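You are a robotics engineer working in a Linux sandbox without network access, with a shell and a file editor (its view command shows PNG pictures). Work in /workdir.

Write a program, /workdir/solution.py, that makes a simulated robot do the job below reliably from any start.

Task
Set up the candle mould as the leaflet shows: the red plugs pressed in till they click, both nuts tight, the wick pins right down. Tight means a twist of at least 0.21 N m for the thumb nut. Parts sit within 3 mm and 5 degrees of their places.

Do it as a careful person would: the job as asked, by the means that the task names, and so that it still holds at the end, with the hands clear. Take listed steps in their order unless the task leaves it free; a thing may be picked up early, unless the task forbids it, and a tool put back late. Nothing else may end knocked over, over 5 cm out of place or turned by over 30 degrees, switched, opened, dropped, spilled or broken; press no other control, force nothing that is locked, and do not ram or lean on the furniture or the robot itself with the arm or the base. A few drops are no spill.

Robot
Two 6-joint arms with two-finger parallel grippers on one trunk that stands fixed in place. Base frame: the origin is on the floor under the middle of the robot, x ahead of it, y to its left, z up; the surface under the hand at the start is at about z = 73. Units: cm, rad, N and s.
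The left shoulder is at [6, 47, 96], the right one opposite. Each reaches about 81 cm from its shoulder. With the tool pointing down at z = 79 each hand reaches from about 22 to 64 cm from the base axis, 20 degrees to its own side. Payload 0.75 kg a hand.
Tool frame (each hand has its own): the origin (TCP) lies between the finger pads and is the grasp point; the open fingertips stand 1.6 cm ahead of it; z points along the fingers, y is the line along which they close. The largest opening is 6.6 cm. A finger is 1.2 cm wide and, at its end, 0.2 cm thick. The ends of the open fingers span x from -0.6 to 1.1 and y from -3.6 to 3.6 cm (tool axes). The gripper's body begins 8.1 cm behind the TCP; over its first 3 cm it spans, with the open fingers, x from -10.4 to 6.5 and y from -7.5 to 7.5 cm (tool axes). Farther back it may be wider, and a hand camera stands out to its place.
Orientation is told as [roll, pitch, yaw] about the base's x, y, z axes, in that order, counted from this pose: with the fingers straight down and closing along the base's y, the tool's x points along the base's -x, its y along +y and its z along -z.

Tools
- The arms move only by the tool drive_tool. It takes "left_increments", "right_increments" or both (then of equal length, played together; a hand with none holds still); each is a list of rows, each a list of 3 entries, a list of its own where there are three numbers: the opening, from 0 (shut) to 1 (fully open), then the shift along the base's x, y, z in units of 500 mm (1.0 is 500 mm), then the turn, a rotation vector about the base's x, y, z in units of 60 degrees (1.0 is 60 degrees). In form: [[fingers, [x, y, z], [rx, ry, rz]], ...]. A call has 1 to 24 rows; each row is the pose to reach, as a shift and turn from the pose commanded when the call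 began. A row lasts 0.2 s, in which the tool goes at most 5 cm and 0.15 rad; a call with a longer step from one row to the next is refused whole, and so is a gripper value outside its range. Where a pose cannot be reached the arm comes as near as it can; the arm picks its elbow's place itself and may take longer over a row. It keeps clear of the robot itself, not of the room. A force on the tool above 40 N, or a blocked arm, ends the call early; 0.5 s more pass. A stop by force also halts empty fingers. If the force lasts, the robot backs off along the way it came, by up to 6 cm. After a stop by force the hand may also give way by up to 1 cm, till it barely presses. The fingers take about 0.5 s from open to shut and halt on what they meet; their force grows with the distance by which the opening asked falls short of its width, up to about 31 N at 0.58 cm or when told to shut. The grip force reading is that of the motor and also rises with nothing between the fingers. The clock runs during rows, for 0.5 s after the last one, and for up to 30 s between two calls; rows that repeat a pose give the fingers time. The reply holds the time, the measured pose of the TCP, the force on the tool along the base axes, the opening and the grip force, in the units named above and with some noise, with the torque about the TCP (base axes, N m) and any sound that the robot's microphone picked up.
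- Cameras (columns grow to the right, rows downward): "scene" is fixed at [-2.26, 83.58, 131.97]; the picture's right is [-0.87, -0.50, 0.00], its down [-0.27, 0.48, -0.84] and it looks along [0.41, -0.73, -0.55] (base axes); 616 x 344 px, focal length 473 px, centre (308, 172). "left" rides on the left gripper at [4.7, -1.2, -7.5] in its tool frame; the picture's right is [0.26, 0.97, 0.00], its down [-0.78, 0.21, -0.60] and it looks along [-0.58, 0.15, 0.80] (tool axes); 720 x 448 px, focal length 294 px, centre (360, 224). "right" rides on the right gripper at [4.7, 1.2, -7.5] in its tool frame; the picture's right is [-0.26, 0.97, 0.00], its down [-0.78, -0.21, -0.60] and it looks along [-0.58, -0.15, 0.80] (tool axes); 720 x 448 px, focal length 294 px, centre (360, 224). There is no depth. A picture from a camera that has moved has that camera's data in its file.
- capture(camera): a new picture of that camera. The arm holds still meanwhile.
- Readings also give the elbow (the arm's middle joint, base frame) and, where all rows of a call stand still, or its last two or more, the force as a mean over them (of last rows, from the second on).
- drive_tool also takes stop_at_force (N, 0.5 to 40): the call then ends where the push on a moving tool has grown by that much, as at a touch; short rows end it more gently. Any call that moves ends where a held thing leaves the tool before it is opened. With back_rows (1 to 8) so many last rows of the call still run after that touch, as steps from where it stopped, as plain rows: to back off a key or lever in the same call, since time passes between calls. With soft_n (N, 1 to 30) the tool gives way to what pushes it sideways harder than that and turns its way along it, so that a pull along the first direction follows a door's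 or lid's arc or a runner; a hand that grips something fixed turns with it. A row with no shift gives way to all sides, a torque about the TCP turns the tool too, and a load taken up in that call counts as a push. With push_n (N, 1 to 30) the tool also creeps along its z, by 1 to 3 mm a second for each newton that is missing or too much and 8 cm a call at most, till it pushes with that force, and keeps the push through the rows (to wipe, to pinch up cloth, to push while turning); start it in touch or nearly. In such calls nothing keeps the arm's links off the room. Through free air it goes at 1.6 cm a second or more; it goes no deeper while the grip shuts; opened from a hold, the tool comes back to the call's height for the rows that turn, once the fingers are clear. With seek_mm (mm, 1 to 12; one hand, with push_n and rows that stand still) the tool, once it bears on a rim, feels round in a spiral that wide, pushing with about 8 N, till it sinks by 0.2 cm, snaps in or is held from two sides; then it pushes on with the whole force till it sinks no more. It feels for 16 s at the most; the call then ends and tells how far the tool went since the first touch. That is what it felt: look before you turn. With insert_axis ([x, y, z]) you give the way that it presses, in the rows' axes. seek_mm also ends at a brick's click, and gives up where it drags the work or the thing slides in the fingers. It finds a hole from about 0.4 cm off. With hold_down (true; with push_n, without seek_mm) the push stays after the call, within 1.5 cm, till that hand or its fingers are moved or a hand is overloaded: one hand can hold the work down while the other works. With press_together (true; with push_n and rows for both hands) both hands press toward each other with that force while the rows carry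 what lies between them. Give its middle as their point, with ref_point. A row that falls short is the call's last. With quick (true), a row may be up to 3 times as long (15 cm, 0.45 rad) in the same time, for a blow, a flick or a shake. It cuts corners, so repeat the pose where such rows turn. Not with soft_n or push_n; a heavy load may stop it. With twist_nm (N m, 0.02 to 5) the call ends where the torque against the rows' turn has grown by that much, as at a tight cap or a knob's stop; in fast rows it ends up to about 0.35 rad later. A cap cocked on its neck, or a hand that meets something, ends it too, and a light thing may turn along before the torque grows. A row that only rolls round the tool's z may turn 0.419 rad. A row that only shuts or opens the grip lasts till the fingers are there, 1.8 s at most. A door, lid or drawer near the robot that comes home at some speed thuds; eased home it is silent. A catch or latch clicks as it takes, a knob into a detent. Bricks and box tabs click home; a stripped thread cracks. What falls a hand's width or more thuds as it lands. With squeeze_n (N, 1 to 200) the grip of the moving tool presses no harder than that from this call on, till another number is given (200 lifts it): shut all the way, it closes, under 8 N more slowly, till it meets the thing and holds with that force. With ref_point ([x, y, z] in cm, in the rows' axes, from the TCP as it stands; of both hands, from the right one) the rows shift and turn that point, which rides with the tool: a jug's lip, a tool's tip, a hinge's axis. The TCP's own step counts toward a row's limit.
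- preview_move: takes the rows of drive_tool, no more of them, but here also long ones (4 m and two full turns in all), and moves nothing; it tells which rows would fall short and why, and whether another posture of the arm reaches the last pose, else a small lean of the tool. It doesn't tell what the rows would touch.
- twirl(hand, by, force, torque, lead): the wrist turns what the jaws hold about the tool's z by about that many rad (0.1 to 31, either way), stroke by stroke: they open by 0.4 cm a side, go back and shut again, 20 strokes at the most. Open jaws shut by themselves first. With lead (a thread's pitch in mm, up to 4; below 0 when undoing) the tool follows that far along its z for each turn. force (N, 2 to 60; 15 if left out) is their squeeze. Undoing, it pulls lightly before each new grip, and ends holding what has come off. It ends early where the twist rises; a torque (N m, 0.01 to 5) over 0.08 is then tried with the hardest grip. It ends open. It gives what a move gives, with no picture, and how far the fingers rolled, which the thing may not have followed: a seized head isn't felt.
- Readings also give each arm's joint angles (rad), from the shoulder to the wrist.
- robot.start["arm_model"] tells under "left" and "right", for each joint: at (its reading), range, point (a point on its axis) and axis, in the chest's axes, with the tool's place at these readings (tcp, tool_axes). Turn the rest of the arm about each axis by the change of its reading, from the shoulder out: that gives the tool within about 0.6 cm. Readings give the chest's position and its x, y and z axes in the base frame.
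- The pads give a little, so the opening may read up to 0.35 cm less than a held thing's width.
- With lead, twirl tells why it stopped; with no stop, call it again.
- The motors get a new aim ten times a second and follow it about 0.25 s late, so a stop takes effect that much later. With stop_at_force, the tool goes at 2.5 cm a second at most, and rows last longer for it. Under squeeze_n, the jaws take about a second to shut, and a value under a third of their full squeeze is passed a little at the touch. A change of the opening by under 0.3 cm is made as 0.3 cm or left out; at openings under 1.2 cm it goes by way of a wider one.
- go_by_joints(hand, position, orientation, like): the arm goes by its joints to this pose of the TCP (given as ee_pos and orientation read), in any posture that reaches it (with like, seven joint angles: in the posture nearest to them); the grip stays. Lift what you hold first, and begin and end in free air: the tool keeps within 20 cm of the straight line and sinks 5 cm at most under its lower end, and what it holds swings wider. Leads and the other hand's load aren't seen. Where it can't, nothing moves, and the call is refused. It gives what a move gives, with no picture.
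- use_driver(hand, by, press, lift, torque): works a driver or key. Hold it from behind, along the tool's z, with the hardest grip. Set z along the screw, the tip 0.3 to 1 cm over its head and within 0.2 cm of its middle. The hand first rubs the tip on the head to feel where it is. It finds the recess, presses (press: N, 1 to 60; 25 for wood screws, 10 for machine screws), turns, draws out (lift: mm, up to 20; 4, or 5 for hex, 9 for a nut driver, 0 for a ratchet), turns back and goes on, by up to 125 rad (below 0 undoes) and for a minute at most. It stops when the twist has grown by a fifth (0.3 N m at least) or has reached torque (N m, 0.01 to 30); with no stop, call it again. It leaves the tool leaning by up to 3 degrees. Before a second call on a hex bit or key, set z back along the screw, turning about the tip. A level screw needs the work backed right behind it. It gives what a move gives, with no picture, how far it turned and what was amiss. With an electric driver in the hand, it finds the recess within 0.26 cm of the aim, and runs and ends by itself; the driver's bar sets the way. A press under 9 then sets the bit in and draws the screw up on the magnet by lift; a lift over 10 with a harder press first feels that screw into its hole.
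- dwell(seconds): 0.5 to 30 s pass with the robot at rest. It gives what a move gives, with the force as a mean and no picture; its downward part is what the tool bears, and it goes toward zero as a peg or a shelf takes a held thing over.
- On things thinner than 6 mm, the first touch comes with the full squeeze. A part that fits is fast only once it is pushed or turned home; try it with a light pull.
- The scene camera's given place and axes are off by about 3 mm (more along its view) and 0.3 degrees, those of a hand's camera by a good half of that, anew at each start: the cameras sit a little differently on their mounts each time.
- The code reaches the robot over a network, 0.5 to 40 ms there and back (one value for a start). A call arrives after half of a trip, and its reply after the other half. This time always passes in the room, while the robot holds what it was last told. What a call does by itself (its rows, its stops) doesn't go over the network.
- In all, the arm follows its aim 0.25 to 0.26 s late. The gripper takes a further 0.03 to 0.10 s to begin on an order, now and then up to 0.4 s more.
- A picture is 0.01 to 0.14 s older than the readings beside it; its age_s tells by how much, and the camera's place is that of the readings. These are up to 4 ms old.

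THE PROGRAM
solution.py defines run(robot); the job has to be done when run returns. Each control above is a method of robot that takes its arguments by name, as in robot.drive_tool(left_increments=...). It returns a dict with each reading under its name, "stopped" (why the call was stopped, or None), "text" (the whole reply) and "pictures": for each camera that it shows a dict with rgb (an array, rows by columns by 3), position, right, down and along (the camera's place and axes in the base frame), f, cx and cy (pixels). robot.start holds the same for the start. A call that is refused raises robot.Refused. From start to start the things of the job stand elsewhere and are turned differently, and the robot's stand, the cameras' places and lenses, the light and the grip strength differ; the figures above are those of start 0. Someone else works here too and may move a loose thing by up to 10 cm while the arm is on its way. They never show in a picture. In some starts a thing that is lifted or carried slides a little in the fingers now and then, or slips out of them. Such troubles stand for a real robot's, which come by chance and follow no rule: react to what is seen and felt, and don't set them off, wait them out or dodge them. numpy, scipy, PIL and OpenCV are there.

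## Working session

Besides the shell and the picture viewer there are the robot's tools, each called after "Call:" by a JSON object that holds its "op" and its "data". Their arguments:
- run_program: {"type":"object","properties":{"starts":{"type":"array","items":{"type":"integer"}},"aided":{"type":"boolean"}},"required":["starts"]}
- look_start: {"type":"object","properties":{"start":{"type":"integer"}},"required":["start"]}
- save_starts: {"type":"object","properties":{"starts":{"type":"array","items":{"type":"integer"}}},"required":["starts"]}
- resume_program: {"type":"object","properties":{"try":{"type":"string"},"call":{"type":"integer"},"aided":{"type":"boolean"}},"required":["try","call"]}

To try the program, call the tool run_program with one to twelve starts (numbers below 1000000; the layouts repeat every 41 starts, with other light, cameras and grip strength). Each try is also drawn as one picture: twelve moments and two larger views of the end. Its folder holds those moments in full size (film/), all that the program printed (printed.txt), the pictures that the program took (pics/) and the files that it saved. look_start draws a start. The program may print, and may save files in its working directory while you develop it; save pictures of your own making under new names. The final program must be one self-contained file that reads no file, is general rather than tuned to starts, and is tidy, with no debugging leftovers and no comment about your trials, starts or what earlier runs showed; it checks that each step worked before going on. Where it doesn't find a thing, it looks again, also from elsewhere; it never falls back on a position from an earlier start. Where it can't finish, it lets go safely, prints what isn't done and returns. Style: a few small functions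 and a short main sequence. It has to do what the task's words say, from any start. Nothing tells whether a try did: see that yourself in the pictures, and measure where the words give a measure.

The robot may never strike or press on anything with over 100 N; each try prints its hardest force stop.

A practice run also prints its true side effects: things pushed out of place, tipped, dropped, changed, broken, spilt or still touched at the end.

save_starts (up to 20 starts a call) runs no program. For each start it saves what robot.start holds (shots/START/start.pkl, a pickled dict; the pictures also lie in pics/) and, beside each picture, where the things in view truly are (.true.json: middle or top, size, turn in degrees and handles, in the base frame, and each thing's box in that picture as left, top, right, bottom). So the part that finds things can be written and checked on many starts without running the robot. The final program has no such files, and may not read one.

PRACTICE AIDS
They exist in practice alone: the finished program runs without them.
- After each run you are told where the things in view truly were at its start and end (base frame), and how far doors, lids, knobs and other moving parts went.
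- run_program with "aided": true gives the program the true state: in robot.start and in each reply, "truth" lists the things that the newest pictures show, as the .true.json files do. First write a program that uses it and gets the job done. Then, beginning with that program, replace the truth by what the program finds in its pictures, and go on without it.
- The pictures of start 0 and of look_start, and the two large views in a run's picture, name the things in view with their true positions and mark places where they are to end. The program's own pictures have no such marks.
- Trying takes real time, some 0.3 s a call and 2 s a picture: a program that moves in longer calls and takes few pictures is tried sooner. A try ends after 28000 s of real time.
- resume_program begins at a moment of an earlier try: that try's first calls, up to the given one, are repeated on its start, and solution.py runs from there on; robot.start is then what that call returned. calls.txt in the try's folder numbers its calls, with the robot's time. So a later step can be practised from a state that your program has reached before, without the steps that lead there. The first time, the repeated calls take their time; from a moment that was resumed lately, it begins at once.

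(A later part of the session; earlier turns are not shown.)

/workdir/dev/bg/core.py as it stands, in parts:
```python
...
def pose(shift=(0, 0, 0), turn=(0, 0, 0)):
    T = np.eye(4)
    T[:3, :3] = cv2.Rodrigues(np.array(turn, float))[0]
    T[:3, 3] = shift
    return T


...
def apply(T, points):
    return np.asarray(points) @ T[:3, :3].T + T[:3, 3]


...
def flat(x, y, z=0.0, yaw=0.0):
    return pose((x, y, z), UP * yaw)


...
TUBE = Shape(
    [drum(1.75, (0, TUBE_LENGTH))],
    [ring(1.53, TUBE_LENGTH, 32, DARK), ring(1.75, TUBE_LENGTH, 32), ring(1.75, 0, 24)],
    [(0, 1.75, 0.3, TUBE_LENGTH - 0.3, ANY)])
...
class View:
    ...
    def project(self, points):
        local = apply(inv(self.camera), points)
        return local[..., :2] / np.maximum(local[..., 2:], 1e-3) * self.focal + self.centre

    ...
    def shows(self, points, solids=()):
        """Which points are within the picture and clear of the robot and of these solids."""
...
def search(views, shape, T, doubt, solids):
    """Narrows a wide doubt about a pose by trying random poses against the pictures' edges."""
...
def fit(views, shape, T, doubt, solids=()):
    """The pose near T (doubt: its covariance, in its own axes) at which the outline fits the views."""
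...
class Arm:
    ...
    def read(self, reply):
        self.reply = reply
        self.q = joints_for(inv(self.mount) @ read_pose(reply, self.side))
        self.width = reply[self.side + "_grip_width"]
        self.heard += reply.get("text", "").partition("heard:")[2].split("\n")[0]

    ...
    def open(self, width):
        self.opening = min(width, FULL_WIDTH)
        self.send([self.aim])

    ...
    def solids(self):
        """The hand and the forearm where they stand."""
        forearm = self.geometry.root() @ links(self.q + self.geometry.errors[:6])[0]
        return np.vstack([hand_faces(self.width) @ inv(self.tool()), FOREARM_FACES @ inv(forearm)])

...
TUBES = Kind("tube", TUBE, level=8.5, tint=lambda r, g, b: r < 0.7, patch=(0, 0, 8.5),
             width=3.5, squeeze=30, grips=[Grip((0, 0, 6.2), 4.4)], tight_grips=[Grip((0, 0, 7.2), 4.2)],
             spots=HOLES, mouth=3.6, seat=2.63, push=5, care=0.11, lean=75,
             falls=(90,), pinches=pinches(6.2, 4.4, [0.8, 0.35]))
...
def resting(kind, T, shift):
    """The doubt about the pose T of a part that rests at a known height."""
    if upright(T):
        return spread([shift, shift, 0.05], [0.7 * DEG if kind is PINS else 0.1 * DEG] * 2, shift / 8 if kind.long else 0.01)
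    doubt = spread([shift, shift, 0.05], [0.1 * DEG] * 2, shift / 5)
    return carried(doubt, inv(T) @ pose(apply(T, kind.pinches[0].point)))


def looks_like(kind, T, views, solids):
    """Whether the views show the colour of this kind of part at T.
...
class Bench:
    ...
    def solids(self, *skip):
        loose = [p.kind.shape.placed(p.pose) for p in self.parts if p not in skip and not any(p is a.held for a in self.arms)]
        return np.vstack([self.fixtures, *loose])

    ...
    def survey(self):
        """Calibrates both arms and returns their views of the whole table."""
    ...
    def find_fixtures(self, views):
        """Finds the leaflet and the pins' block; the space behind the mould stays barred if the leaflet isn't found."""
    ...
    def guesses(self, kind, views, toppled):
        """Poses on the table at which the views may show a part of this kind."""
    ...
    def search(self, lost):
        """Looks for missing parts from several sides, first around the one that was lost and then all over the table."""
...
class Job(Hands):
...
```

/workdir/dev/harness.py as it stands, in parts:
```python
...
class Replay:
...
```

```bash
cd /workdir; ls runs | tail -15; wc -l runs/029_start16/log.txt; cut -c1-220 runs/029_start16/log.txt | grep -v "settle\|probe\|  down \|in hand" | head -170
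```

```text
028_start37
028_start4
028_start8
029_start0
029_start14
029_start15
029_start16
029_start20
029_start21
029_start28
029_start29
029_start4
029_start47
029_start59
029_start74
158 runs/029_start16/log.txt
left tips [ 0.12  0.01 -0.26] 0.96
left base [ 49.98 -15.32  -0.52  -0.02   0.01   0.02] 0.95 162
right tips [ 0.34  0.01 -0.13] 0.93
right base [ 0.09 -0.5  -0.31 -0.02  0.01 -0.01] 0.95 173
leaflet [12.64  6.97  0.01 -0.    0.   -0.01] 0.93 block [  7.99 -24.47   0.03   0.     0.     0.  ] 0.83
  found plug [-5.33 27.96  0.05] [0. 0. 1.] 0.87 811
  found plug [-16.66  14.96   0.02] [-0. -0.  1.] 0.87 444
  found plug [-5.22 21.57  0.04] [0. 0. 1.] 0.85 829
  found plug [-14.42  28.09   0.01] [-0.  0.  1.] 0.78 342
  found tube [ -6.53 -21.93   0.02] [-0. -0.  1.] 0.83 989
  found tube [ 6.81 -8.61  0.07] [-0. -0.  1.] 0.8 1508
  found tube [-12.23 -36.36   0.02] [ 0. -0.  1.] 0.79 490
  found pan [-18.95 -10.28  -0.03] [-0. -0.  1.] 0.85 755
  found bar [-9.37  2.77  0.03] [ 0. -0.  1.] 0.88 1830
  found nut [ 3.51 21.06  0.05] [-0. -0.  1.] 0.87 848
  found nut [ 8.3  26.97  0.06] [ 0. -0.  1.] 0.87 875
  found pin [  8.04 -29.64   0.53] [ 0.   -0.01  1.  ] 0.88 306
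  found pin [  8.03 -26.21   0.53] [ 0.   -0.02  1.  ] 0.87 329
  found pin [  8.03 -22.81   0.55] [ 0.   -0.02  1.  ] 0.87 313
  found pin [  8.   -19.42   0.56] [ 0.   -0.02  1.  ] 0.85 337
== checkpoint explored call 57 t 97.5 {'cpu': (0, 26), 'go_by_joints': (2, 2), 'drive_tool': (29, 123), 'capture': (26, 46)}
  pick plug [-5.2 21.6  0. ] right tilt 28 0 hd 54 to [ 0.  -7.5  1.2] hd -19 cost 0.7 t 97.5 call 57
    located [ 0.01  0.02 -0.  ] 0.94 67 others []
    width 2.55 11.0 off [0.2  0.11 0.28]
         true-est [ 0.3  0.1 -0.7] -164.0 0
      22 [-0.06 -0.03  1.01] [-0.3  0.2 -0.1] [-1.7, -1.9, 21.0] 2.83 1
    check plug [-0.2 -0.2  0. ] [0.  0.2 0. ] 0.86 0.87 50 error 0.01         true-est [0. 0. 0.] -164.0 0
  pick plug [-16.7  15.    0. ] right tilt 0 0 hd 59 to [ 0.  -2.5  1.2] hd 46 cost 0.1 t 165.0 call 76
    located [-0.05 -0.04  0.  ] 0.88 74 others []
    width 2.46 11.9 off [-0.05 -0.03 -0.04]
         true-est [-0.1 -0.3 -0. ] -119.0 0
      22 [ 0.06 -0.01  1.02] [-0.1 -0.2  0. ] [0.9, -0.2, 23.3] 2.78 2
    check plug [-0.1  0.1  0.6] [0.1 0.1 0. ] 0.93 0.93 58 error 0.06         true-est [0. 0. 0.] -119.0 0
  pick plug [-14.4  28.1   0. ] right tilt 28 0 hd 63 to [0.  2.5 1.2] hd 38 cost 0.4 t 197.1 call 94
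    located [0.08 0.01 0.  ] 0.94 67 others []
    width 2.46 11.4 off [ 0.44 -0.07  0.27]
         true-est [ 1.2  0.3 -2.4] -97.0 3
      22 [-0.1  -0.05  0.84] [0.2 0.3 0. ] [2.3, 1.9, 18.4] 2.76 3
    check plug [-0.3 -0.  -0. ] [0.1 0.3 0. ] 0.9 0.96 49 error 0.01         true-est [0. 0. 0.] -97.0 0
  pick plug [-5.3 28.   0. ] right tilt 42 0 hd 57 to [0.  7.5 1.2] hd 6 cost 1.5 t 229.8 call 111
    located [ 0.03  0.02 -0.  ] 0.88 66 others []
    width 2.51 10.8 off [0.38 0.21 0.31]
         true-est [ 2.1 -0.4 -0.7] 18.0 1
         true-est [ 1.9  0.  -1.9] 18.0 7
         true-est [ 1.5 -0.2 -1.5] 18.0 11
         true-est [ 1.4  0.5 -1.1] 17.0 2
      22 [-0.03 -0.03  1.05] [-0.4  0.1 -0.1] [-7.0, -5.3, 29.4] 2.78 4
    check plug [-0.6 -0.2  0.3] [ 0.  -0.2 -0. ] 0.78 0.7 49 error 0.04         true-est [0. 0. 0.] 19.0 0
== checkpoint plug call 144 t 289.9 {'cpu': (0, 406), 'go_by_joints': (2, 2), 'drive_tool': (101, 447), 'capture': (41, 68)}
  pick tube [ 6.8 -8.6  0.1] right tilt 10 0 hd -11 to [0.  7.5 2.6] hd 54 cost 0.5 t 289.9 call 144
    located [ 0.02  0.01 -0.02] 0.9 96 others []
    width 3.31 32.7 off [0.06 0.01 0.09]
         true-est [-0.2  0.2 -0. ] -176.0 0
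      5 [0.03 0.07 2.65] [-0.  -0.3  0.3] [-2.5, -2.8, 10.8] 3.31 4
    check tube [-0.4  0.2  0. ] [ 0.  -0.3 -0. ] 0.97 0.97 84 error 0.01         true-est [0.  0.  0.2] -175.0 0
  pick tube [ -6.5 -21.9   0. ] right tilt 10 0 hd 15 to [0.  2.5 2.6] hd 62 cost 0.3 t 324.5 call 162
    located [ 0.01 -0.01 -0.01] 0.94 96 others []
    width 3.36 33.3 off [-0.02  0.12  0.03]
         true-est [-0.1  0.5 -0.1] 176.0 0
      5 [0.02 0.01 2.64] [ 0.1 -0.2  0.1] [-2.7, -1.5, 8.9] 3.36 4
    check tube [0.3 0.  0.2] [ 0.1 -0.3 -0. ] 0.99 0.99 84 error 0.03         true-est [0.  0.  0.2] 176.0 0
  pick tube [-12.2 -36.4   0. ] right tilt 0 0 hd -8 to [ 0.  -2.5  2.6] hd 70 cost 0.4 t 357.3 call 180
    located [ 0.02 -0.   -0.01] 0.99 94 others []
    width 3.29 33.1 off [-0.09  0.01 -0.04]
         true-est [ 0.4 -0.1 -1. ] 85.0 0
      5 [ 0.04 -0.    2.64] [-0.  -0.1 -0.1] [-0.4, -0.1, 13.0] 3.29 4
    check tube [ 0.3 -0.3  0.2] [ 0.1 -0.1 -0. ] 0.97 0.97 84 error 0.03         true-est [0.  0.  0.2] 85.0 0
    check tube [-3.3  0.  -2.1] [-0.6 -0.5 -0. ] 0.4 0.4 233 error 0.23         true-est [ 0.  50.   0.2] 85.0 0
    check tube [-2.6  0.5 -1.9] [-0.3 -0.9 -0. ] 0.31 0.32 415 error 0.22         true-est [ 0.  50.   0.2] 85.0 0
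    check tube [-2.2  1.2 -1.2] [-0.1 -0.8  0. ] 0.28 0.29 1378 error 0.15         true-est [ 0.  50.   0.2] 85.0 0
    check tube [-3.3 -0.1 -0.7] [-0.8 -0.4 -0. ] 0.4 0.36 231 error 0.1         true-est [ 0.  50.   0.2] 85.0 0
    check tube [-2.2  1.4  0.1] [ 0.1 -1.  -0. ] 0.31 0.32 416 error 0.04         true-est [ 0.  50.   0.2] 85.0 0
    check tube [-2.1  1.3 -0.4] [-0.  -0.9  0. ] 0.27 0.28 1372 error 0.07         true-est [ 0.  50.   0.2] 85.0 0
    check tube [-3.6 -0.2 -1. ] [-0.7 -0.6 -0. ] 0.4 0.41 233 error 0.13         true-est [ 0.  50.   0.2] 85.0 0
    check tube [-1.9 -0.  -0.3] [-0.2 -0.8 -0. ] 0.29 0.32 408 error 0.05         true-est [ 0.  50.   0.2] 85.0 0
    check tube [-2.1  1.2 -0.1] [ 0.1 -0.9  0. ] 0.27 0.32 1362 error 0.04         true-est [ 0.  50.   0.2] 85.0 0
    check tube [-3.4 -0.1 -1.4] [-0.5 -0.6 -0. ] 0.4 0.38 230 error 0.16         true-est [ 0.  50.   0.2] 85.0 0
    check tube [-1.7 -0.5  0.4] [-0.1 -0.6 -0. ] 0.32 0.33 410 error 0.06         true-est [ 0.  50.   0.2] 85.0 0
    check tube [-1.3  0.6  0.3] [ 0.1 -0.1  0. ] 0.25 0.29 1362 error 0.03         true-est [ 0.  50.   0.2] 85.0 0
  found tube [12.96 29.05  1.73] [-1.   -0.01 -0.  ] 0.79 95
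    check tube [-3.4  0.  -1.1] [-0.5 -0.5 -0. ] 0.41 0.42 231 error 0.13         true-est [ 0.  50.   0.2] 85.0 0
  pick tube [13.  29.1  1.7] left tilt 65 0 hd -90 to [-15.    7.6   0. ] hd -74 cost 2.8 t 844.6 call 445
    located [ 0.07  0.31 -0.37] 0.67 59 others []
    width 0.0 25.9 off [-0.17 -0.02 -0.97]
Trying again, since the fingers got no good hold of a tube.
  gone nut [ 8.3 27. ] 0.22 206
    check tube [0. 0. 0.] [0. 0. 0.] 0.0 0.0 0 error 0.0         true-est [ 0.  50.   0.2] 85.0 0
  found nut [10.41 27.95  0.07] [-0. -0.  1.] 0.8 209
    check tube [0. 0. 0.] [0. 0. 0.] 0.0 0.0 0 error 0.0         true-est [ 0.  50.   0.2] 85.0 0
    check tube [ 0.7  0.8 -2. ] [-0.2 -0.1 -0. ] 0.25 0.3 930 error 0.21         true-est [ 0.  50.   0.2] 85.0 0
    check tube [-3.4 -0.1 -1.4] [-0.6 -0.6 -0. ] 0.39 0.38 234 error 0.16         true-est [ 0.  50.   0.2] 85.0 0
    check tube [-2.1  1.3 -1. ] [ 0.1 -1.2 -0. ] 0.31 0.33 419 error 0.13         true-est [ 0.  50.   0.2] 85.0 0
    check tube [ 2.9  2.9 -0.2] [-0.3 -0.   0. ] 0.28 0.32 1405 error 0.03         true-est [ 0.  50.   0.2] 85.0 0
    check tube [-3.3 -0.2 -1.8] [-0.4 -0.7 -0. ] 0.38 0.37 235 error 0.21         true-est [ 0.  50.   0.2] 85.0 0
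    check tube [-2.   0.5 -0.6] [-0.2 -0.9  0. ] 0.3 0.31 418 error 0.09         true-est [ 0.  50.   0.2] 85.0 0
    check tube [-2.2  1.2 -1.1] [ 0.4 -1.1  0. ] 0.28 0.29 1380 error 0.15         true-est [ 0.  50.   0.2] 85.0 0
    check tube [-3.3  0.1 -1.1] [-0.6 -0.7 -0. ] 0.41 0.32 235 error 0.14         true-est [ 0.  50.   0.2] 85.0 0
    check tube [-2.   1.3 -0.1] [ 0.  -0.7  0. ] 0.29 0.33 416 error 0.04         true-est [ 0.  50.   0.2] 85.0 0
    check tube [-1.1  1.3 -1.2] [0.4 0.4 0.1] 0.26 0.29 1385 error 0.13         true-est [ 0.  50.   0.2] 85.0 0
    check tube [-3.4  0.1 -1. ] [-0.4 -0.9 -0. ] 0.39 0.4 234 error 0.13         true-est [ 0.  50.   0.2] 85.0 0
    check tube [-1.9  0.2 -0.8] [-0.3 -0.6 -0. ] 0.3 0.35 415 error 0.1         true-est [ 0.  50.   0.2] 85.0 0
    check tube [-2.   1.5 -1.3] [ 0.3 -1.2  0. ] 0.28 0.3 1379 error 0.17         true-est [ 0.  50.   0.2] 85.0 0
    check tube [-3.4 -0.  -1.4] [-0.5 -0.7 -0. ] 0.38 0.36 231 error 0.16         true-est [ 0.  50.   0.2] 85.0 0
    check tube [-2.4  0.3  1.1] [-0.2 -0.7 -0. ] 0.3 0.33 411 error 0.13         true-est [ 0.  50.   0.2] 85.0 0
    check tube [-1.2  0.9  0.8] [ 0.5 -0.3  0. ] 0.26 0.3 1358 error 0.1         true-est [ 0.  50.   0.2] 85.0 0
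    check tube [-3.4 -0.1 -0.7] [-0.7 -0.8 -0. ] 0.39 0.38 231 error 0.1         true-est [ 0.  50.   0.2] 85.0 0
    check tube [-3.5  1.  -3.3] [-0.  -0.5 -0. ] 0.33 0.32 426 error 0.34         true-est [ 0.  50.   0.2] 85.0 0
    check tube [-1.3  1.7 -0.5] [0.2 0.3 0. ] 0.26 0.28 1359 error 0.07         true-est [ 0.  50.   0.2] 85.0 0
    check tube [-3.4 -0.1 -1.4] [-0.5 -0.6 -0. ] 0.41 0.37 235 error 0.16         true-est [ 0.  50.   0.2] 85.0 0
    check tube [-2.1 -0.6 -0. ] [-0.1 -0.7 -0. ] 0.29 0.32 403 error 0.03         true-est [ 0.  50.   0.2] 85.0 0
    check tube [-1.3  0.4 -0.4] [0.4 0.1 0. ] 0.27 0.29 1359 error 0.06         true-est [ 0.  50.   0.2] 85.0 0
== checkpoint trouble call 942 t 1999.5 {'cpu': (0, 938), 'go_by_joints': (2, 2), 'drive_tool': (550, 2251), 'capture': (390, 487)}
Not done: a tube could not be put in its place. Still to be put in place: tubes, pan, bar, nuts, pins.
```

```bash
cd /workdir; cat dev/harness.py dev/sol_full.py dev/t35.py dev/ed.py dev/mk.sh dev/build.py
```

```text
import pickle,cv2,time,numpy as np
np.set_printoptions(precision=2,suppress=True,linewidth=200)
def pack(r):
    r=dict(r)
    if r.get('pictures'): r['pictures']={k:dict(p,rgb=cv2.imencode('.png',p['rgb'],[cv2.IMWRITE_PNG_COMPRESSION,1])[1]) for k,p in r['pictures'].items()}
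    return r
def unpack(r):
    r=dict(r)
    if r.get('pictures'): r['pictures']={k:dict(p,rgb=cv2.imdecode(p['rgb'],1)) for k,p in r['pictures'].items()}
    return r
import os,core
def now():
    open('tick','w').write('x'); return os.stat('tick').st_mtime
class Rec:
    """records all calls"""
    def __init__(s,robot,n=0):
        s.robot=robot; s.start=robot.start; s.Refused=robot.Refused; s.f=open('calls.pkl','wb'); s.n=n; s.t={}; s.last=now(); s.truth=s.start.get('truth')
        pickle.dump(('start',{},pack(s.start)),s.f)
    def nut(s,j,arm,nut,hold,tag,truth=False):
        P=arm.tool()@np.linalg.inv(hold.tool()); r=arm.reply; h=arm.side
        print('     ',tag,r['time_s'],(P[:3,3]-(0,nut.pose[1,3],13.73)).round(2),round(core.heading(P)/core.DEG),'F',r[h+'_contact_force'],'T',r[h+'_ft_torque'],arm.width,r[h+'_finger_force'],'clicks',j.clicks(),sum(a.heard.count('pop') for a in j.arms),end=' ')
        if truth and s.truth:
            s.capture(camera=h); print([(t['centre'][2],t['yaw']) for t in s.truth if t['name']=='thumb nut' and t['centre'][2]>76],end='')
        print()
    def checkpoint(s,j,name,extra): j.extra=extra; save(j,name)
    def tell(s,j,arm,P,kind=None):
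        kind=kind or arm.held.kind; name,h={'plug':('rubber plug',1.2),'tube':('mould tube',4.25),'pan':('pouring pan',.7),'bar':('wick bar',.6),'nut':('thumb nut',.75),'pin':('wick pin',6.5)}[kind.name]
        a=j.arms[0]; o=(a.mount[:3,3]-a.geometry.root()[:3,3]); o=np.array([round((o[0]-.2)/5)*5+.2,round(o[1]/5)*5,73])
        c=core.apply(P,(0,0,h)); t=[x for x in s.truth if x['name']==name]
        if not t: return
        x=min(t,key=lambda x:np.linalg.norm(np.array(x['centre'])-o-c)); print('         true-est',((np.array(x['centre'])-o-c)*10).round(1),x['yaw'],x['tilt'])
    def __getattr__(s,name):
        def call(**k):
            t=now(); a=s.t.setdefault('cpu',[0,0]); a[1]+=t-s.last; r=getattr(s.robot,name)(**k); s.n+=1; a=s.t.setdefault(name,[0,0]); a[0]+=1; s.last=now(); a[1]+=s.last-t
            if r.get('truth'): s.truth=r['truth']
            pickle.dump((name,k,pack(r)),s.f); s.f.flush(); return r
        return call
def calls(run):
    f=open(f'/workdir/runs/{run}/calls.pkl','rb'); L=[]
    while True:
        try: L.append(pickle.load(f))
        except EOFError: return L
class End(BaseException): pass
class Replay:
    class Refused(Exception): pass
    def __init__(s,run,n=0):
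        s.L=calls(run); s.start=unpack(s.L[0][2]); s.n=n; s.k=0; s.truth=None
    def __getattr__(s,name):
        def call(**k):
            s.k+=1; s.n+=1
            if s.k>=len(s.L) or s.L[s.k][0]!=name: raise End(f'{s.k} {name}')
            r=unpack(s.L[s.k][2]); s.truth=r.get('truth') or s.truth; return r
        return call
import io,core
NAMES=['PLUGS','TUBES','PANS','BARS','NUTS','PINS']
class P(pickle.Pickler):
    def persistent_id(s,o):
        if isinstance(o,(Rec,Replay)): return 'robot'
        if isinstance(o,core.Kind): return NAMES[core.KINDS.index(o)]
def save(job,name):
    P(open(f'state_{name}.pkl','wb')).dump((job,job.robot.n)); print('== checkpoint',name,'call',job.robot.n,'t',max(a.reply['time_s'] for a in job.arms),{k:(v[0],round(v[1])) for k,v in job.robot.t.items()})
def restore(run,name,robot):
    class U(pickle.Unpickler):
        def persistent_load(s,i): return robot if i=='robot' else getattr(core,i)
    job,n=U(open(f'/workdir/runs/{run}/state_{name}.pkl','rb')).load(); robot.n=n; return job
def extra(r): return [l for l in r['text'].split('\n') if not l.startswith(('left_','right_','time','chest'))]
class Dropper(Rec):
    """lets the held part fall in the middle of a move, to practise the recovery"""
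    row=None
    def drive_tool(s,**k):
        call=Rec.__getattr__(s,'drive_tool'); key=[x for x in k if x.endswith('increments')][0]; rows=k[key]
        if s.row is None or rows[0][0]>0 or 'squeeze_n' in k: return call(**k)
        if len(rows)<=s.row+1: s.row=max(0,s.row-len(rows)); return call(**k)
        call(**{key:[[1.0*(i>=s.row),*r[1:]] for i,r in enumerate(rows[:s.row+4])]}); s.row=None
        r=call(**{key:[[0,[0,0,0],[0,0,0]]]}); r['stopped']='dropped on purpose'; return r
import os
for v in ('OMP_NUM_THREADS','OPENBLAS_NUM_THREADS'): os.environ[v]='1'
import sys; sys.path.insert(0,'/workdir/dev')
import core, traceback
from harness import *
cv2.setNumThreads(1)
def run(robot):
    r=Rec(robot); so=sys.stdout; sys.stdout=open('log.txt','w',buffering=1)
    try: core.run(r)
    except Exception: print('CRASH',traceback.format_exc()[-700:])
    finally:
        sys.stdout=so
        print(''.join(l for l in open('log.txt') if not l.startswith((' ','=','left','right','leaflet'))))
import os
for v in ('OMP_NUM_THREADS','OPENBLAS_NUM_THREADS'): os.environ[v]='1'
import sys,core
from harness import *
from core import *
for run in sys.argv[1:]:
    L=calls(run); start=unpack(L[0][2])
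    for side in ('left','right'):
        lens=inv(read_pose(start,side))@camera_pose(start['pictures'][side]); V=[]; W=[]
        for n in range(1,62):
            if L[n][0]=='capture' and L[n][1]['camera']==side and L[n-1][2].get(side+'_grip_width',0)>6.4:
                V.append(View(unpack(L[n][2])['pictures'][side],lens,np.zeros((0,16,4)))); W.append(L[n-1][2][side+'_grip_width'])
        D=spread([0.2,0.2,0.25],[0.05*DEG]*3); w=np.median(W)
        F=[fit([v],fingertips(w),np.eye(4),D) for v in V]; J=fit(V,fingertips(w),np.eye(4),D)
        X=np.array([f.pose[:3,3] for f in F])*10; M=np.array([f.match for f in F])
        print(run,side[0],len(V),'w',round(w,2),round(np.std(W),3),'first',X[0].round(1),round(M[0],2),'joint',(J.pose[:3,3]*10).round(1),round(J.match,2),'median',np.median(X,0).round(1),'sd',X[M>.75].std(0).round(1),'bad',(M<.75).sum())
def sub(f,a,b,n=1):
    s=open(f).read(); assert s.count(a)>=1,(f,a); assert n==0 or s.count(a)==n,(f,a,s.count(a)); open(f,'w').write(s.replace(a,b))
def between(f,a,b,new):
    s=open(f).read(); assert s.count(a)==1,(f,a,s.count(a)); i=s.index(a); k=s.index(b,i); open(f,'w').write(s[:i]+new+s[k:])
A,B,C,D,P,J=['/workdir/src/'+n+'.py' for n in('a_geo','b_see','c_arm','d_bench','e_plan','f_job')]
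#!/bin/bash
cd /workdir/src && cat [a-z]_*.py > ../dev/core.py
import re
src=open('/workdir/dev/core.py').read()
out='\n'.join(l for l in src.split('\n') if not l.endswith('#D'))
out=re.sub(r'\n\n\n+(    )',r'\n\n\1',out); out=re.sub(r'\n{4,}','\n\n\n',out)
open('/workdir/dev/final.py','w').write(out); compile(out,'final','exec'); print(len(out.split('\n')),'lines')
```

```bash
cd /workdir/dev; cat pic.py; cat > t36.py <<'E'
import os
for v in ('OMP_NUM_THREADS','OPENBLAS_NUM_THREADS'): os.environ[v]='1'
import sys,core
from harness import *
from core import *
run=sys.argv[1]
r=Replay(run); j=Job(r)
r.checkpoint=lambda *a:None
views=j.survey(); j.find_fixtures(views)
print([ (t['name'],t['centre']) for t in r.start['truth'] if 'tube' in t['name']])
T=flat(float(sys.argv[2]),float(sys.argv[3]))
for i,v in enumerate(views):
    p=apply(T,[(0,0,8.5),(0,0,4),(0,0,0)])
    print(i,v.project(p).round().tolist(),v.shows(p),v.camera[:3,3].round(1))
f=fit(views,TUBE,T,resting(TUBES,T,0.3),[j.solids()]); print(f.pose[:3,3],f.match,f.count)
G=j.guesses(TUBES,views,False)
for g in G: 
    f=fit(views,TUBE,g,resting(TUBES,g,0.2),[j.solids()]); print(g[:2,3],looks_like(TUBES,g,views,[j.solids()]),round(f.match,2),f.count)
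ims=[cv2.resize(v.rgb,(480,299)) for v in views[12:]]
while len(ims)%3: ims.append(0*ims[0])
cv2.imwrite('/workdir/v/a.png',np.vstack([np.hstack(ims[i:i+3]) for i in range(0,len(ims),3)])[...,::-1])
E
python t36.py 029_start16 -0.1 -42.3
```

```text
import sys
from harness import *
# usage: pic.py out run:call[:x0,y0,x1,y1] ...
out=sys.argv[1]; ims=[]; cache={}
for a in sys.argv[2:]:
    p=a.split(':'); L=cache.get(p[0]) or cache.setdefault(p[0],calls(p[0]))
    n=int(p[1])
    while not L[n][2].get('pictures'): n+=1
    r=unpack(L[n][2]); im=list(r['pictures'].values())[0]['rgb']
    if len(p)>2: x0,y0,x1,y1=map(int,p[2].split(',')); im=im[y0:y1,x0:x1]
    s=640/im.shape[1]; im=cv2.resize(im,None,fx=s,fy=s,interpolation=cv2.INTER_CUBIC)
    cv2.putText(im,f'{p[0]}:{n}',(5,18),0,.6,(255,255,0),2); ims.append(im)
h=max(i.shape[0] for i in ims); ims=[np.pad(i,((0,h-i.shape[0]),(0,640-i.shape[1]),(0,0))) for i in ims]
c=2 if len(ims)<=4 else 3
ims+= [0*ims[0]]*(-len(ims)%c)
cv2.imwrite(f'/workdir/v/{out}.png',np.vstack([np.hstack(ims[i:i+c]) for i in range(0,len(ims),c)])[...,::-1])
left tips [ 0.12  0.01 -0.26] 0.96
left base [ 49.98 -15.32  -0.52  -0.02   0.01   0.02] 0.95 162
right tips [ 0.34  0.01 -0.13] 0.93
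right base [ 0.09 -0.5  -0.31 -0.02  0.01 -0.01] 0.95 173
leaflet [12.64  6.97  0.01 -0.    0.   -0.01] 0.93 block [  7.99 -24.47   0.03   0.     0.     0.  ] 0.83
[('mould tube', [49.9, -57.5, 77.2]), ('mould tube', [38.0, -51.4, 77.2]), ('mould tube', [57.0, -23.6, 77.2]), ('mould tube', [43.7, -36.9, 77.2])]
0 [[-100.0, 126.0], [-75.0, 103.0], [-55.0, 84.0]] [False False False] [-26.3  24.1  32. ]
1 [[97.0, 220.0], [111.0, 197.0], [123.0, 178.0]] [False False False] [-17.2  16.5  27.3]
2 [[247.0, 277.0], [253.0, 258.0], [258.0, 242.0]] [ True  True  True] [-5.9 25.5 27.1]
3 [[276.0, 306.0], [280.0, 288.0], [284.0, 273.0]] [ True  True  True] [-1.9 29.8 29. ]
4 [[118.0, 242.0], [130.0, 221.0], [140.0, 204.0]] [False False False] [-5.6 24.5 26.7]
5 [[-24.0, 142.0], [0.0, 113.0], [20.0, 90.0]] [False False False] [-25.7   6.5  25.5]
6 [[176.0, 316.0], [187.0, 294.0], [196.0, 276.0]] [False False False] [-25.6  12.2  31.8]
7 [[-332.0, 290.0], [-250.0, 264.0], [-191.0, 245.0]] [False False False] [-17.9  24.6  34.6]
8 [[310.0, 401.0], [312.0, 381.0], [315.0, 365.0]] [ True  True  True] [-1.2 37.5 33. ]
9 [[-359.0, 152.0], [-281.0, 132.0], [-224.0, 118.0]] [False False False] [-13.1  27.2  32.9]
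10 [[-596.0, -25.0], [-481.0, -39.0], [-398.0, -49.0]] [False False False] [-4.9 28.4 30.9]
11 [[-480.0, 194.0], [-386.0, 173.0], [-319.0, 158.0]] [False False False] [-14.5  40.   33.8]
12 [[-150.0, 193.0], [-124.0, 158.0], [-104.0, 131.0]] [False False False] [-26.7   6.5  31.7]
13 [[-487.0, -183.0], [-327.0, -173.0], [-229.0, -167.0]] [False False False] [-13.  -12.6  30.5]
14 [[-4460370.0, -6131369.0], [-68701.0, -108774.0], [-2003.0, -3908.0]] [False False False] [ -5.9 -25.4  27.3]
15 [[338.0, -1319.0], [346.0, -845.0], [349.0, -640.0]] [False False False] [  1.5 -18.9  34. ]
16 [[-571.0, -1087.0], [-257.0, -729.0], [-116.0, -568.0]] [False False False] [  0.2 -15.7  33.1]
17 [[-78.0, 191.0], [-43.0, 156.0], [-17.0, 130.0]] [False False False] [-20.9  -5.3  29. ]
18 [[17.0, 248.0], [56.0, 229.0], [84.0, 215.0]] [False  True  True] [-17.9  -2.8  35. ]
19 [[208.0, 254.0], [227.0, 234.0], [240.0, 220.0]] [False False False] [-17.7 -24.7  34.9]
20 [[311.0, -166.0], [321.0, -127.0], [328.0, -103.0]] [False False False] [ -1.7 -31.6  34.7]
21 [[186.0, 156.0], [204.0, 135.0], [218.0, 119.0]] [ True  True  True] [-13.3 -27.1  33. ]
22 [[88.0, -14.0], [123.0, -32.0], [146.0, -44.0]] [False False False] [ -4.8 -28.3  30.6]
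23 [[338.0, 186.0], [340.0, 166.0], [342.0, 152.0]] [ True  True  True] [-14.3 -40.2  33.8]
[ -0.24 -42.51   0.04] 0.6882124839325479 530
[ 6.85 -8.65] True 0.8 1508
[ -6.5 -22. ] True 0.83 989
[-12.2 -36.4] True 0.79 490
[ -0.2  -42.55] False 0.68 530
[-18.8   -7.45] False 0.3 473
[-17.45 -52.3 ] False 0.43 253
[-21.95   3.95] True 0.27 468
[-15.35  27.2 ] False 0.24 473
[-18.5  -14.95] False 0.28 461
[-17.  17.] False 0.29 556
[-10.85  17.6 ] True 0.28 988
[ -9.65 -44.2 ] False 0.27 494
```

View /workdir/v/a.png

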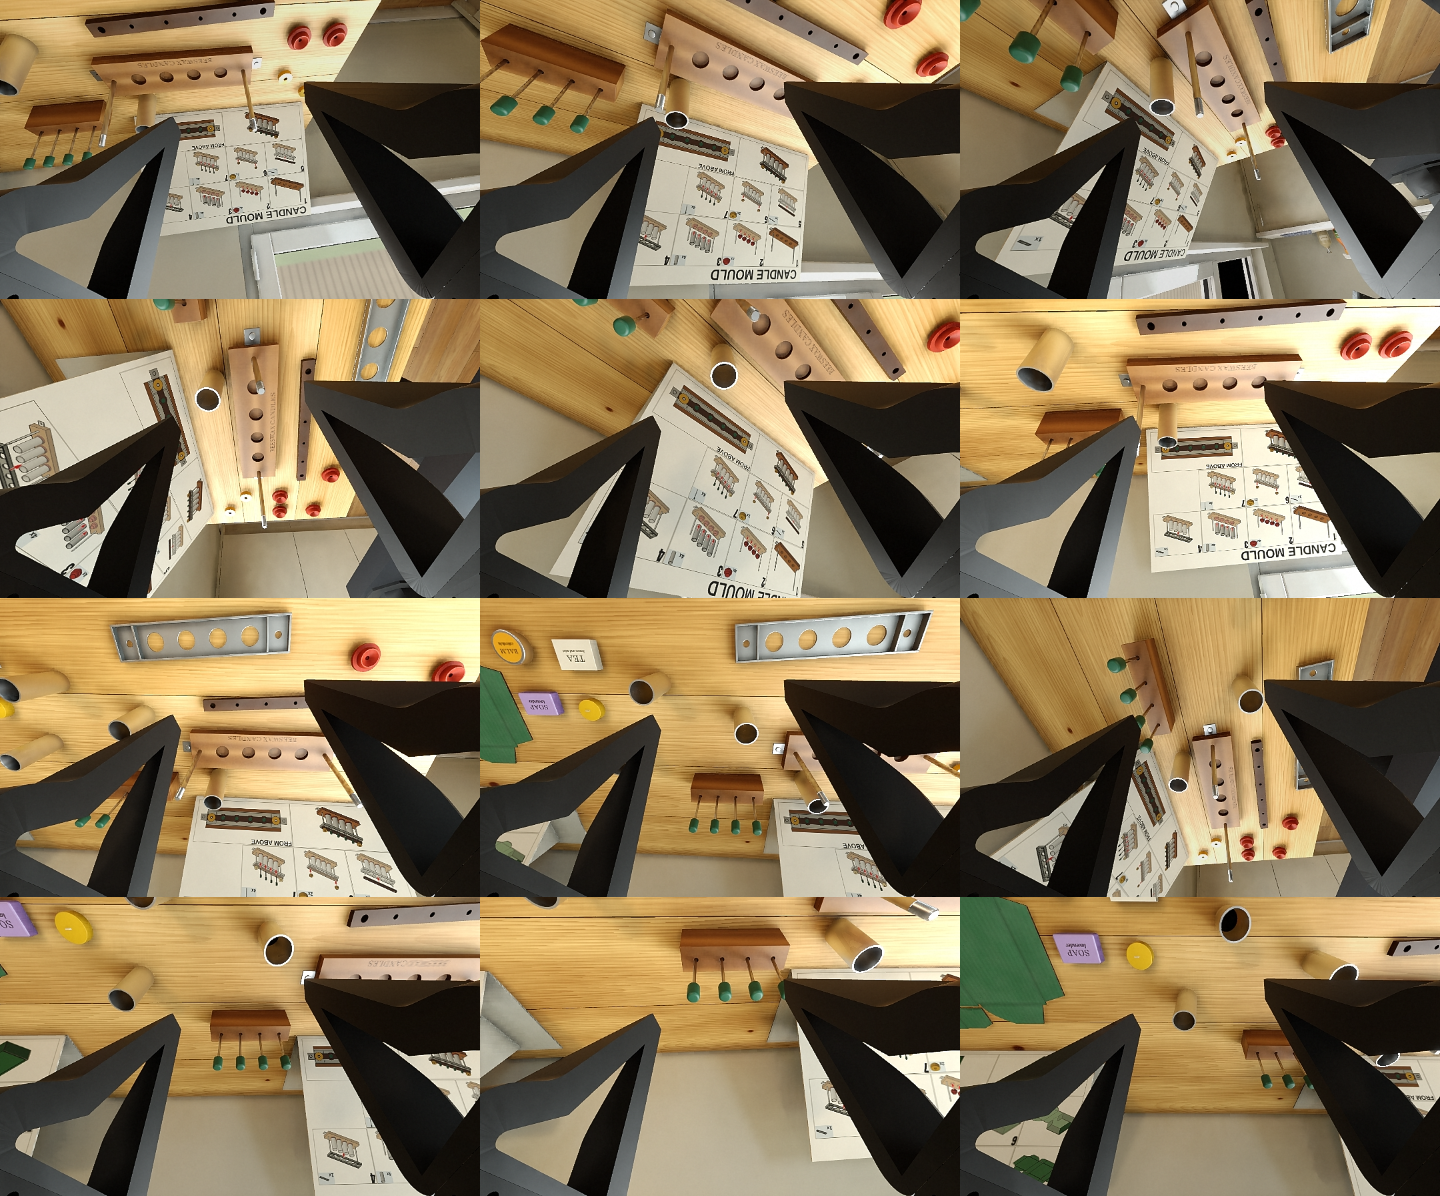

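```bash
cd /workdir; echo "lying finds:"; grep -H "  found " runs/02[4-9]_*/log.txt | grep -v "on mould" | awk '{ $1=$1; print }' | python3 -c "
import sys,re
for l in sys.stdin:
    m=re.findall(r'\[([^\]]*)\]',l)
    z=[float(x) for x in m[1].split()]
    if z[2]<0.9: print(l.strip()[5:])
"; echo; python3 - <<'E'
import glob,re,numpy as np
rows=[]
for f in sorted(glob.glob('/workdir/runs/02[4-9]_*/log.txt')):
    L=open(f).read().split('\n'); on=False; cur=None
    for l in L:
        if l.startswith('  pick'):
            on=l.startswith('  pick pin'); 
            if on: cur=[f[14:26],re.search(r'tilt (-?\d+)',l).group(1)]; rows.append(cur)
        elif on and re.match(r'\s+(down|5|9|13|17) \[',l):
            v=[float(x) for x in re.search(r'\[([^\]]*)\]',l).group(1).split()]; cur.append((l.split()[0],v[2]))
        elif on and 'check pin' in l:
            m=re.search(r'\] ([\d.]+) ([\d.]+) (\d+) error ([\d.]+)',l); cur.append(m.groups())
        elif l.startswith('=='): on=False
import collections
print(collections.Counter(r[1] for r in rows))
print(collections.Counter(tuple(x[0] for x in r[2:] if len(x)==2) for r in rows))
for r in rows[::4]: print(r)
E
```

```text
lying finds:

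Counter({'28': 32, '42': 29, '20': 26, '35': 23, '50': 12, '10': 11, '0': 8, '66': 8, '58': 4})
Counter({('down', '5'): 104, (): 47, ('down', '5', '9', '13'): 1, ('down', '5', '9', '13', '17'): 1})
['025_start12/', '50', ('down', 2.58), ('5', 2.57), ('1.0', '1.0', '8', '0.0')]
['025_start28/', '42', ('down', 2.67), ('5', 2.56), ('1.0', '0.73', '8', '0.0')]
['025_start39/', '35', ('down', 2.77), ('5', 2.55), ('1.0', '0.8', '8', '0.0')]
['025_start5/l', '50', ('down', 2.66), ('5', 2.58), ('1.0', '1.0', '8', '0.0')]
['026_start16/', '28', ('down', 2.97), ('5', 2.73), ('1.0', '1.0', '8', '0.0')]
['026_start26/', '42', ('down', 2.73), ('5', 2.71), ('1.0', '1.0', '8', '0.0')]
['026_start31/', '42', ('down', 2.56), ('5', 2.55), ('1.0', '1.0', '8', '0.0')]
['026_start36/', '66', ('down', 2.83), ('5', 2.6), ('1.0', '1.0', '8', '0.0')]
['026_start7/l', '66', ('down', 2.89), ('5', 2.69), ('1.0', '1.0', '8', '0.0')]
['026_start75/', '42', ('down', 2.66), ('5', 2.6), ('1.0', '1.0', '8', '0.0')]
['027_start0/l', '58']
['027_start1/l', '20']
['027_start10/', '0']
['027_start12/', '50']
['027_start14/', '28']
['027_start16/', '10', ('down', 2.65), ('5', 1.6)]
['027_start19/', '58']
['027_start2/l', '35']
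['027_start26/', '42']
['027_start6/l', '0']
['027_start7/l', '42']
['027_start9/l', '58']
['028_start13/', '42', ('down', 2.58), ('5', 2.58), ('1.0', '1.0', '8', '0.0')]
['028_start17/', '42', ('down', 2.73), ('5', 2.47), ('1.0', '0.67', '8', '0.0')]
['028_start23/', '42', ('down', 2.7), ('5', 2.62), ('1.0', '1.0', '8', '0.0')]
['028_start32/', '42', ('down', 2.64), ('5', 2.63), ('1.0', '1.0', '8', '0.0')]
['028_start37/', '66', ('down', 2.74), ('5', 2.61), ('1.0', '1.0', '8', '0.0')]
['028_start8/l', '42', ('down', 2.55), ('5', 2.56), ('1.0', '1.0', '8', '0.0')]
['029_start0/l', '42', ('down', 2.56), ('5', 2.55), ('1.0', '0.75', '8', '0.0')]
['029_start0/l', '42', ('down', 2.55), ('5', 2.54), ('1.0', '1.0', '8', '0.0')]
['029_start14/', '10', ('down', 2.86), ('5', 2.6), ('0.88', '0.87', '8', '0.0')]
['029_start15/', '10', ('down', 2.67), ('5', 2.66), ('0.92', '0.88', '8', '0.0')]
['029_start20/', '20', ('down', 2.6), ('5', 2.59), ('0.87', '0.88', '8', '0.0')]
['029_start21/', '20', ('down', 2.65), ('5', 2.61), ('0.88', '0.75', '8', '0.0')]
['029_start28/', '20', ('down', 2.59), ('5', 2.56), ('0.88', '0.98', '8', '0.02')]
['029_start29/', '20', ('down', 2.54), ('5', 2.53), ('0.75', '1.0', '8', '0.02')]
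['029_start47/', '0', ('down', 2.63), ('5', 2.61), ('1.0', '0.99', '8', '0.0')]
['029_start59/', '28', ('down', 2.68), ('5', 2.66), ('0.88', '0.67', '8', '0.0')]
['029_start74/', '20', ('down', 3.25), ('5', 2.58), ('1.0', '0.94', '8', '0.0')]Traceback (most recent call last):
  File "<string>", line 5, in <module>
    z=[float(x) for x in m[1].split()]
                         ~^^^
IndexError: list index out of range
```

```bash
cd /workdir; cut -c1-200 runs/029_start28/log.txt | grep -n "Trying\|STOP\|Not done\|set up" ; grep -n -B14 -A25 "Trying" runs/029_start28/log.txt | cut -c1-200 | head -120
```

```text
82:Trying again, since out of the right arm's reach.
150:    STOP ["right joints allow a turn about the tool's z of: [5.061, -1.047]", 'stopped in row 5 (right hand): the held thing left the tool; the commanded pose is now the measured one']
151:Trying again, since stopped in row 5 (right hand): the held thing left the tool; the commanded pose is now the measured one.
409:The candle mould is set up.
68-    in hand [-0.  -0.1  0.7] [ 0.1 -0.9 -0. ] [0.9, 0.9] 50 base [(0.71, 37)] [-0.1  0.1  0.1] 
69-         true-est [ 1.5  1.3 -1.7] -18.0 0
70-       settle [0.5]
71-      probe [0.25 0.25 2.02] [-0.2 -0.9  0.1] [-4.1, -5.5, 4.4] 2.78 3
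72-    in hand [-2.7  0.2 -0.2] [ 0.9  9.  -0. ] [0.6, 0.79] 50 base [(0.67, 36)] [-0.1 -0.1  0. ] 
73-         true-est [ 0.  -0.  -0.9] -20.0 9
74-       settle [0.9]
75-      probe [0.16 0.11 1.91] [-0.1 -0.8 -0.1] [-4.1, -4.8, 4.9] 2.77 3
76-    in hand [-0.9  0.2  0.1] [ 0.7  2.1 -0. ] [0.83, 0.81] 49 base [(0.66, 34)] [-0.1  0.   0.1] 
77-         true-est [ 0.4  0.2 -1. ] -20.0 4
78-       settle [1.5, 0.5]
79-      probe [0.34 0.33 2.04] [ 0.  -0.6 -0.3] [-5.1, -5.2, 7.1] 2.76 3
80-    in hand [-3.5 -0.   0.5] [-0.2  8.4 -0.3] [0.61, 0.77] 51 base [(0.67, 37)] [-0.1 -0.1 -0.1] 
81-         true-est [ 1.2  1.4 -1.2] -23.0 9
82:Trying again, since out of the right arm's reach.
83-    in hand [-0.1 -0.  -0. ] [-0.   0.2 -0. ] [0.74, 0.74] 51 base [(0.0, 0)] [ 0. -0.  0.] 
84-         true-est [ 0.6  1.5 -0.2] 7.0 20
85-       settle [0.4]
86-  found plug [-19.73  17.9   -0.01] [-0. -0.  1.] 0.86 235
87-    check plug [ 0.5 -1.2  0.9] [ 0.1  0.  -0. ] 0.39 0.44 76 error 0.1         true-est [  0. -50.   0.] 154.0 0
88-  pick plug [-19.7  17.9  -0. ] left tilt 35 0 hd -61 to [0.  7.5 1.2] hd 18 cost 1.3 t 409.2 call 183
89-    located [-0.02  0.03  0.03] 0.85 66 others []
90-       settle [1.0]
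91-    width 2.5 11.8 off [ 0.36 -0.07  0.21]
92-    in hand [-0.2  0.2  0.8] [-0.3  1.5 -0.1] [0.94, 0.82] 51 base [(0.78, 45)] [-0.2 -0.1  0. ] 
93-         true-est [ 0.3  0.1 -0.8] 89.0 1
94-       settle [1.7, 0.7]
95-      probe [ 0.05 -0.02  1.39] [-0.1 -0.1  0.1] [-3.5, 3.7, 1.8] 2.77 3
96-      down [0.03 0.02 1.39] [-0.1 -0.1  0.2] [-0.7, 1.4, 0.0] 2.77 3
97-      22 [-0.02 -0.02  1.07] [-0.3  0.3  0.3] [0.7, 0.8, 21.2] 2.77 4
98-    check plug [-0.4 -0.1  0.1] [ 0.   0.1 -0. ] 0.86 0.88 49 error 0.01         true-est [0. 0. 0.] 93.0 0
99-== checkpoint plug call 204 t 468.1 {'cpu': (0, 488), 'go_by_joints': (2, 3), 'drive_tool': (152, 690), 'capture': (50, 82)}
100-  pick tube [-15.7   7.2   0. ] left tilt 10 0 hd -54 to [0.  7.5 2.6] hd -78 cost 0.5 t 468.1 call 204
101-    located [-0.1  -0.    0.03] 0.96 96 others []
102-       settle [0.7]
103-    width 3.29 32.8 off [ 0.05 -0.02  0.13]
104-    in hand [-0.2  0.   0.3] [-0.2 -0.  -0. ] [0.94, 0.94] 87 base [(0.78, 51)] [0.  0.2 0. ] 
105-         true-est [ 0.3  0.4 -0.2] 56.0 0
106-       settle [2.3, 0.5]
107-      probe [ 0.01 -0.06  3.05] [ 0.4 -0.1 -0. ] [0.7, -0.6, 0.7] 3.29 4
--
137-    in hand [0.1 0.  0.3] [ 0.2 -0.2 -0. ] [1.0, 1.0] 86 base [(0.85, 39)] [-0.2  0.   0.1] 
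138-         true-est [ 0.6 -0.  -0.8] 66.0 0
139-       settle [1.2, 1.9, 1.2]
140-      probe [-0.08 -0.13  2.71] [ 0.3 -0.  -0.2] [-2.4, -2.0, 0.2] 3.3 4
141-      down [-0.09 -0.13  2.66] [ 0.3 -0.  -0.1] [-3.5, -3.8, 3.4] 3.3 4
142-      5 [-0.02 -0.04  2.63] [ 0.1 -0.2 -0.1] [-2.8, -1.9, 7.4] 3.3 4
143-    check tube [0.2 0.2 0.3] [-0.  -0.3 -0. ] 0.97 0.97 84 error 0.04         true-est [0.  0.  0.2] 66.0 0
144-== checkpoint tube call 283 t 626.9 {'cpu': (0, 508), 'go_by_joints': (2, 3), 'drive_tool': (219, 930), 'capture': (62, 99)}
145-  pick pan [-16.8 -11.4  -0. ] right tilt 35 0 hd 4 to [ 0.   0.  11.1] hd 0 cost 0.4 t 626.9 call 283
146-    located [-0.01 -0.01 -0.01] 1.0 82 others []
147-    rivals [(0.76, 41), (0.93, 59), (0.92, 59), (0.93, 59), (1.0, 82), (1.0, 82), (0.86, 105), (0.86, 105), (0.53, 118), (0.7, 126)]
148-       settle [0.6]
149-    width 5.15 33.5 off [0.23 0.15 0.28]
150-    STOP ["right joints allow a turn about the tool's z of: [5.061, -1.047]", 'stopped in row 5 (right hand): the held thing left the tool; the commanded pose is now the measured one']
151:Trying again, since stopped in row 5 (right hand): the held thing left the tool; the commanded pose is now the measured one.
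152-  found pan [-16.1  -10.75  -0.04] [-0.  0.  1.] 1.0 330
153-    check pan [-0.3  0.2 -2.8] [ 0.6  0.8 -0.1] 0.48 0.52 138 error 0.47         true-est [-161.  -108.  -111.3] -87.0 0
154-  pick pan [-16.1 -10.8  -0. ] right tilt 28 -2.5 hd -177 to [ 0.   0.  11.1] hd 0 cost 0.4 t 666.4 call 301
155-    located [ 0.03  0.   -0.02] 0.96 94 others []
156-    rivals [(0.8, 53), (0.57, 62), (0.92, 70), (0.92, 70), (0.97, 94), (0.97, 94), (0.81, 121), (0.81, 121), (0.71, 126), (0.69, 126)]
157-       settle [0.8]
158-    width 5.15 33.6 off [ 0.14 -0.03  0.19]
159-    in hand [0.5 0.6 0.2] [-0.2 -0.3 -0.1] [0.97, 0.97] 90 base [(0.23, 32)] [ 0. -0.  0.] 
160-         true-est [ 0.1 -0.6  0.2] 90.0 0
161-       settle [1.9, 1.6, 0.9]
162-    in hand [ 0.   0.1 -0.1] [-0.  -0.1  0. ] [0.97, 0.97] 90 base [(0.36, 31)] [-0. -0.  0.] 
163-         true-est [ 0.2 -0.6 -0. ] 90.0 0
164-      probe [ 0.09  0.06 14.3 ] [ 0.2 -0.2 -0.2] [0.3, 0.8, -0.6] 5.15 4
165-      down [ 0.12  0.08 11.87] [ 0.4 -0.3 -0.2] [-1.7, -3.9, 5.5] 5.15 4
166-    in hand [ 0.   0.2 -0.1] [ 0.  -0.   0.1] [0.97, 0.97] 88 base [(0.31, 25)] [ 0. -0.  0.] 
167-         true-est [-0.  -0.3  0.4] 90.0 0
168-      pressed [ 0.11  0.03 11.06] [ 0.1 -0.4 -0.1] [1.2, 1.5, 4.9] 5.15 4
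169-    check pan [ 0.7  0.2 -0.5] [ 0.   0.2 -0.1] 0.99 0.98 93 error 0.07         true-est [ 1.   0.  -0.3] 90.0 0
170-== checkpoint pan call 324 t 725.6 {'cpu': (0, 532), 'go_by_joints': (3, 4), 'drive_tool': (250, 1068), 'capture': (71, 110)}
171-  pick bar [-8.5 -2.7  0. ] right tilt 42 -8 hd 5 to [-15.7  -0.8   0. ] hd 0 cost 4.3 t 725.6 call 324
172-    located [-0.01  0.   -0.04] 0.95 128 others []
173-    rivals [(0.72, 81), (0.73, 81), (0.77, 100), (0.77, 100), (0.95, 128), (0.95, 128), (0.68, 134), (0.67, 134), (0.53, 134), (0.59, 134)]
174-       settle [0.6]
175-    width 1.91 33.0 off [0.25 0.02 0.25]
176-    in hand [0.5 0.4 0.8] [ 0.1  0.4 -0.2] [0.97, 0.97] 86 base [(1.0, 2)] [-0. -0.  0.] 
```

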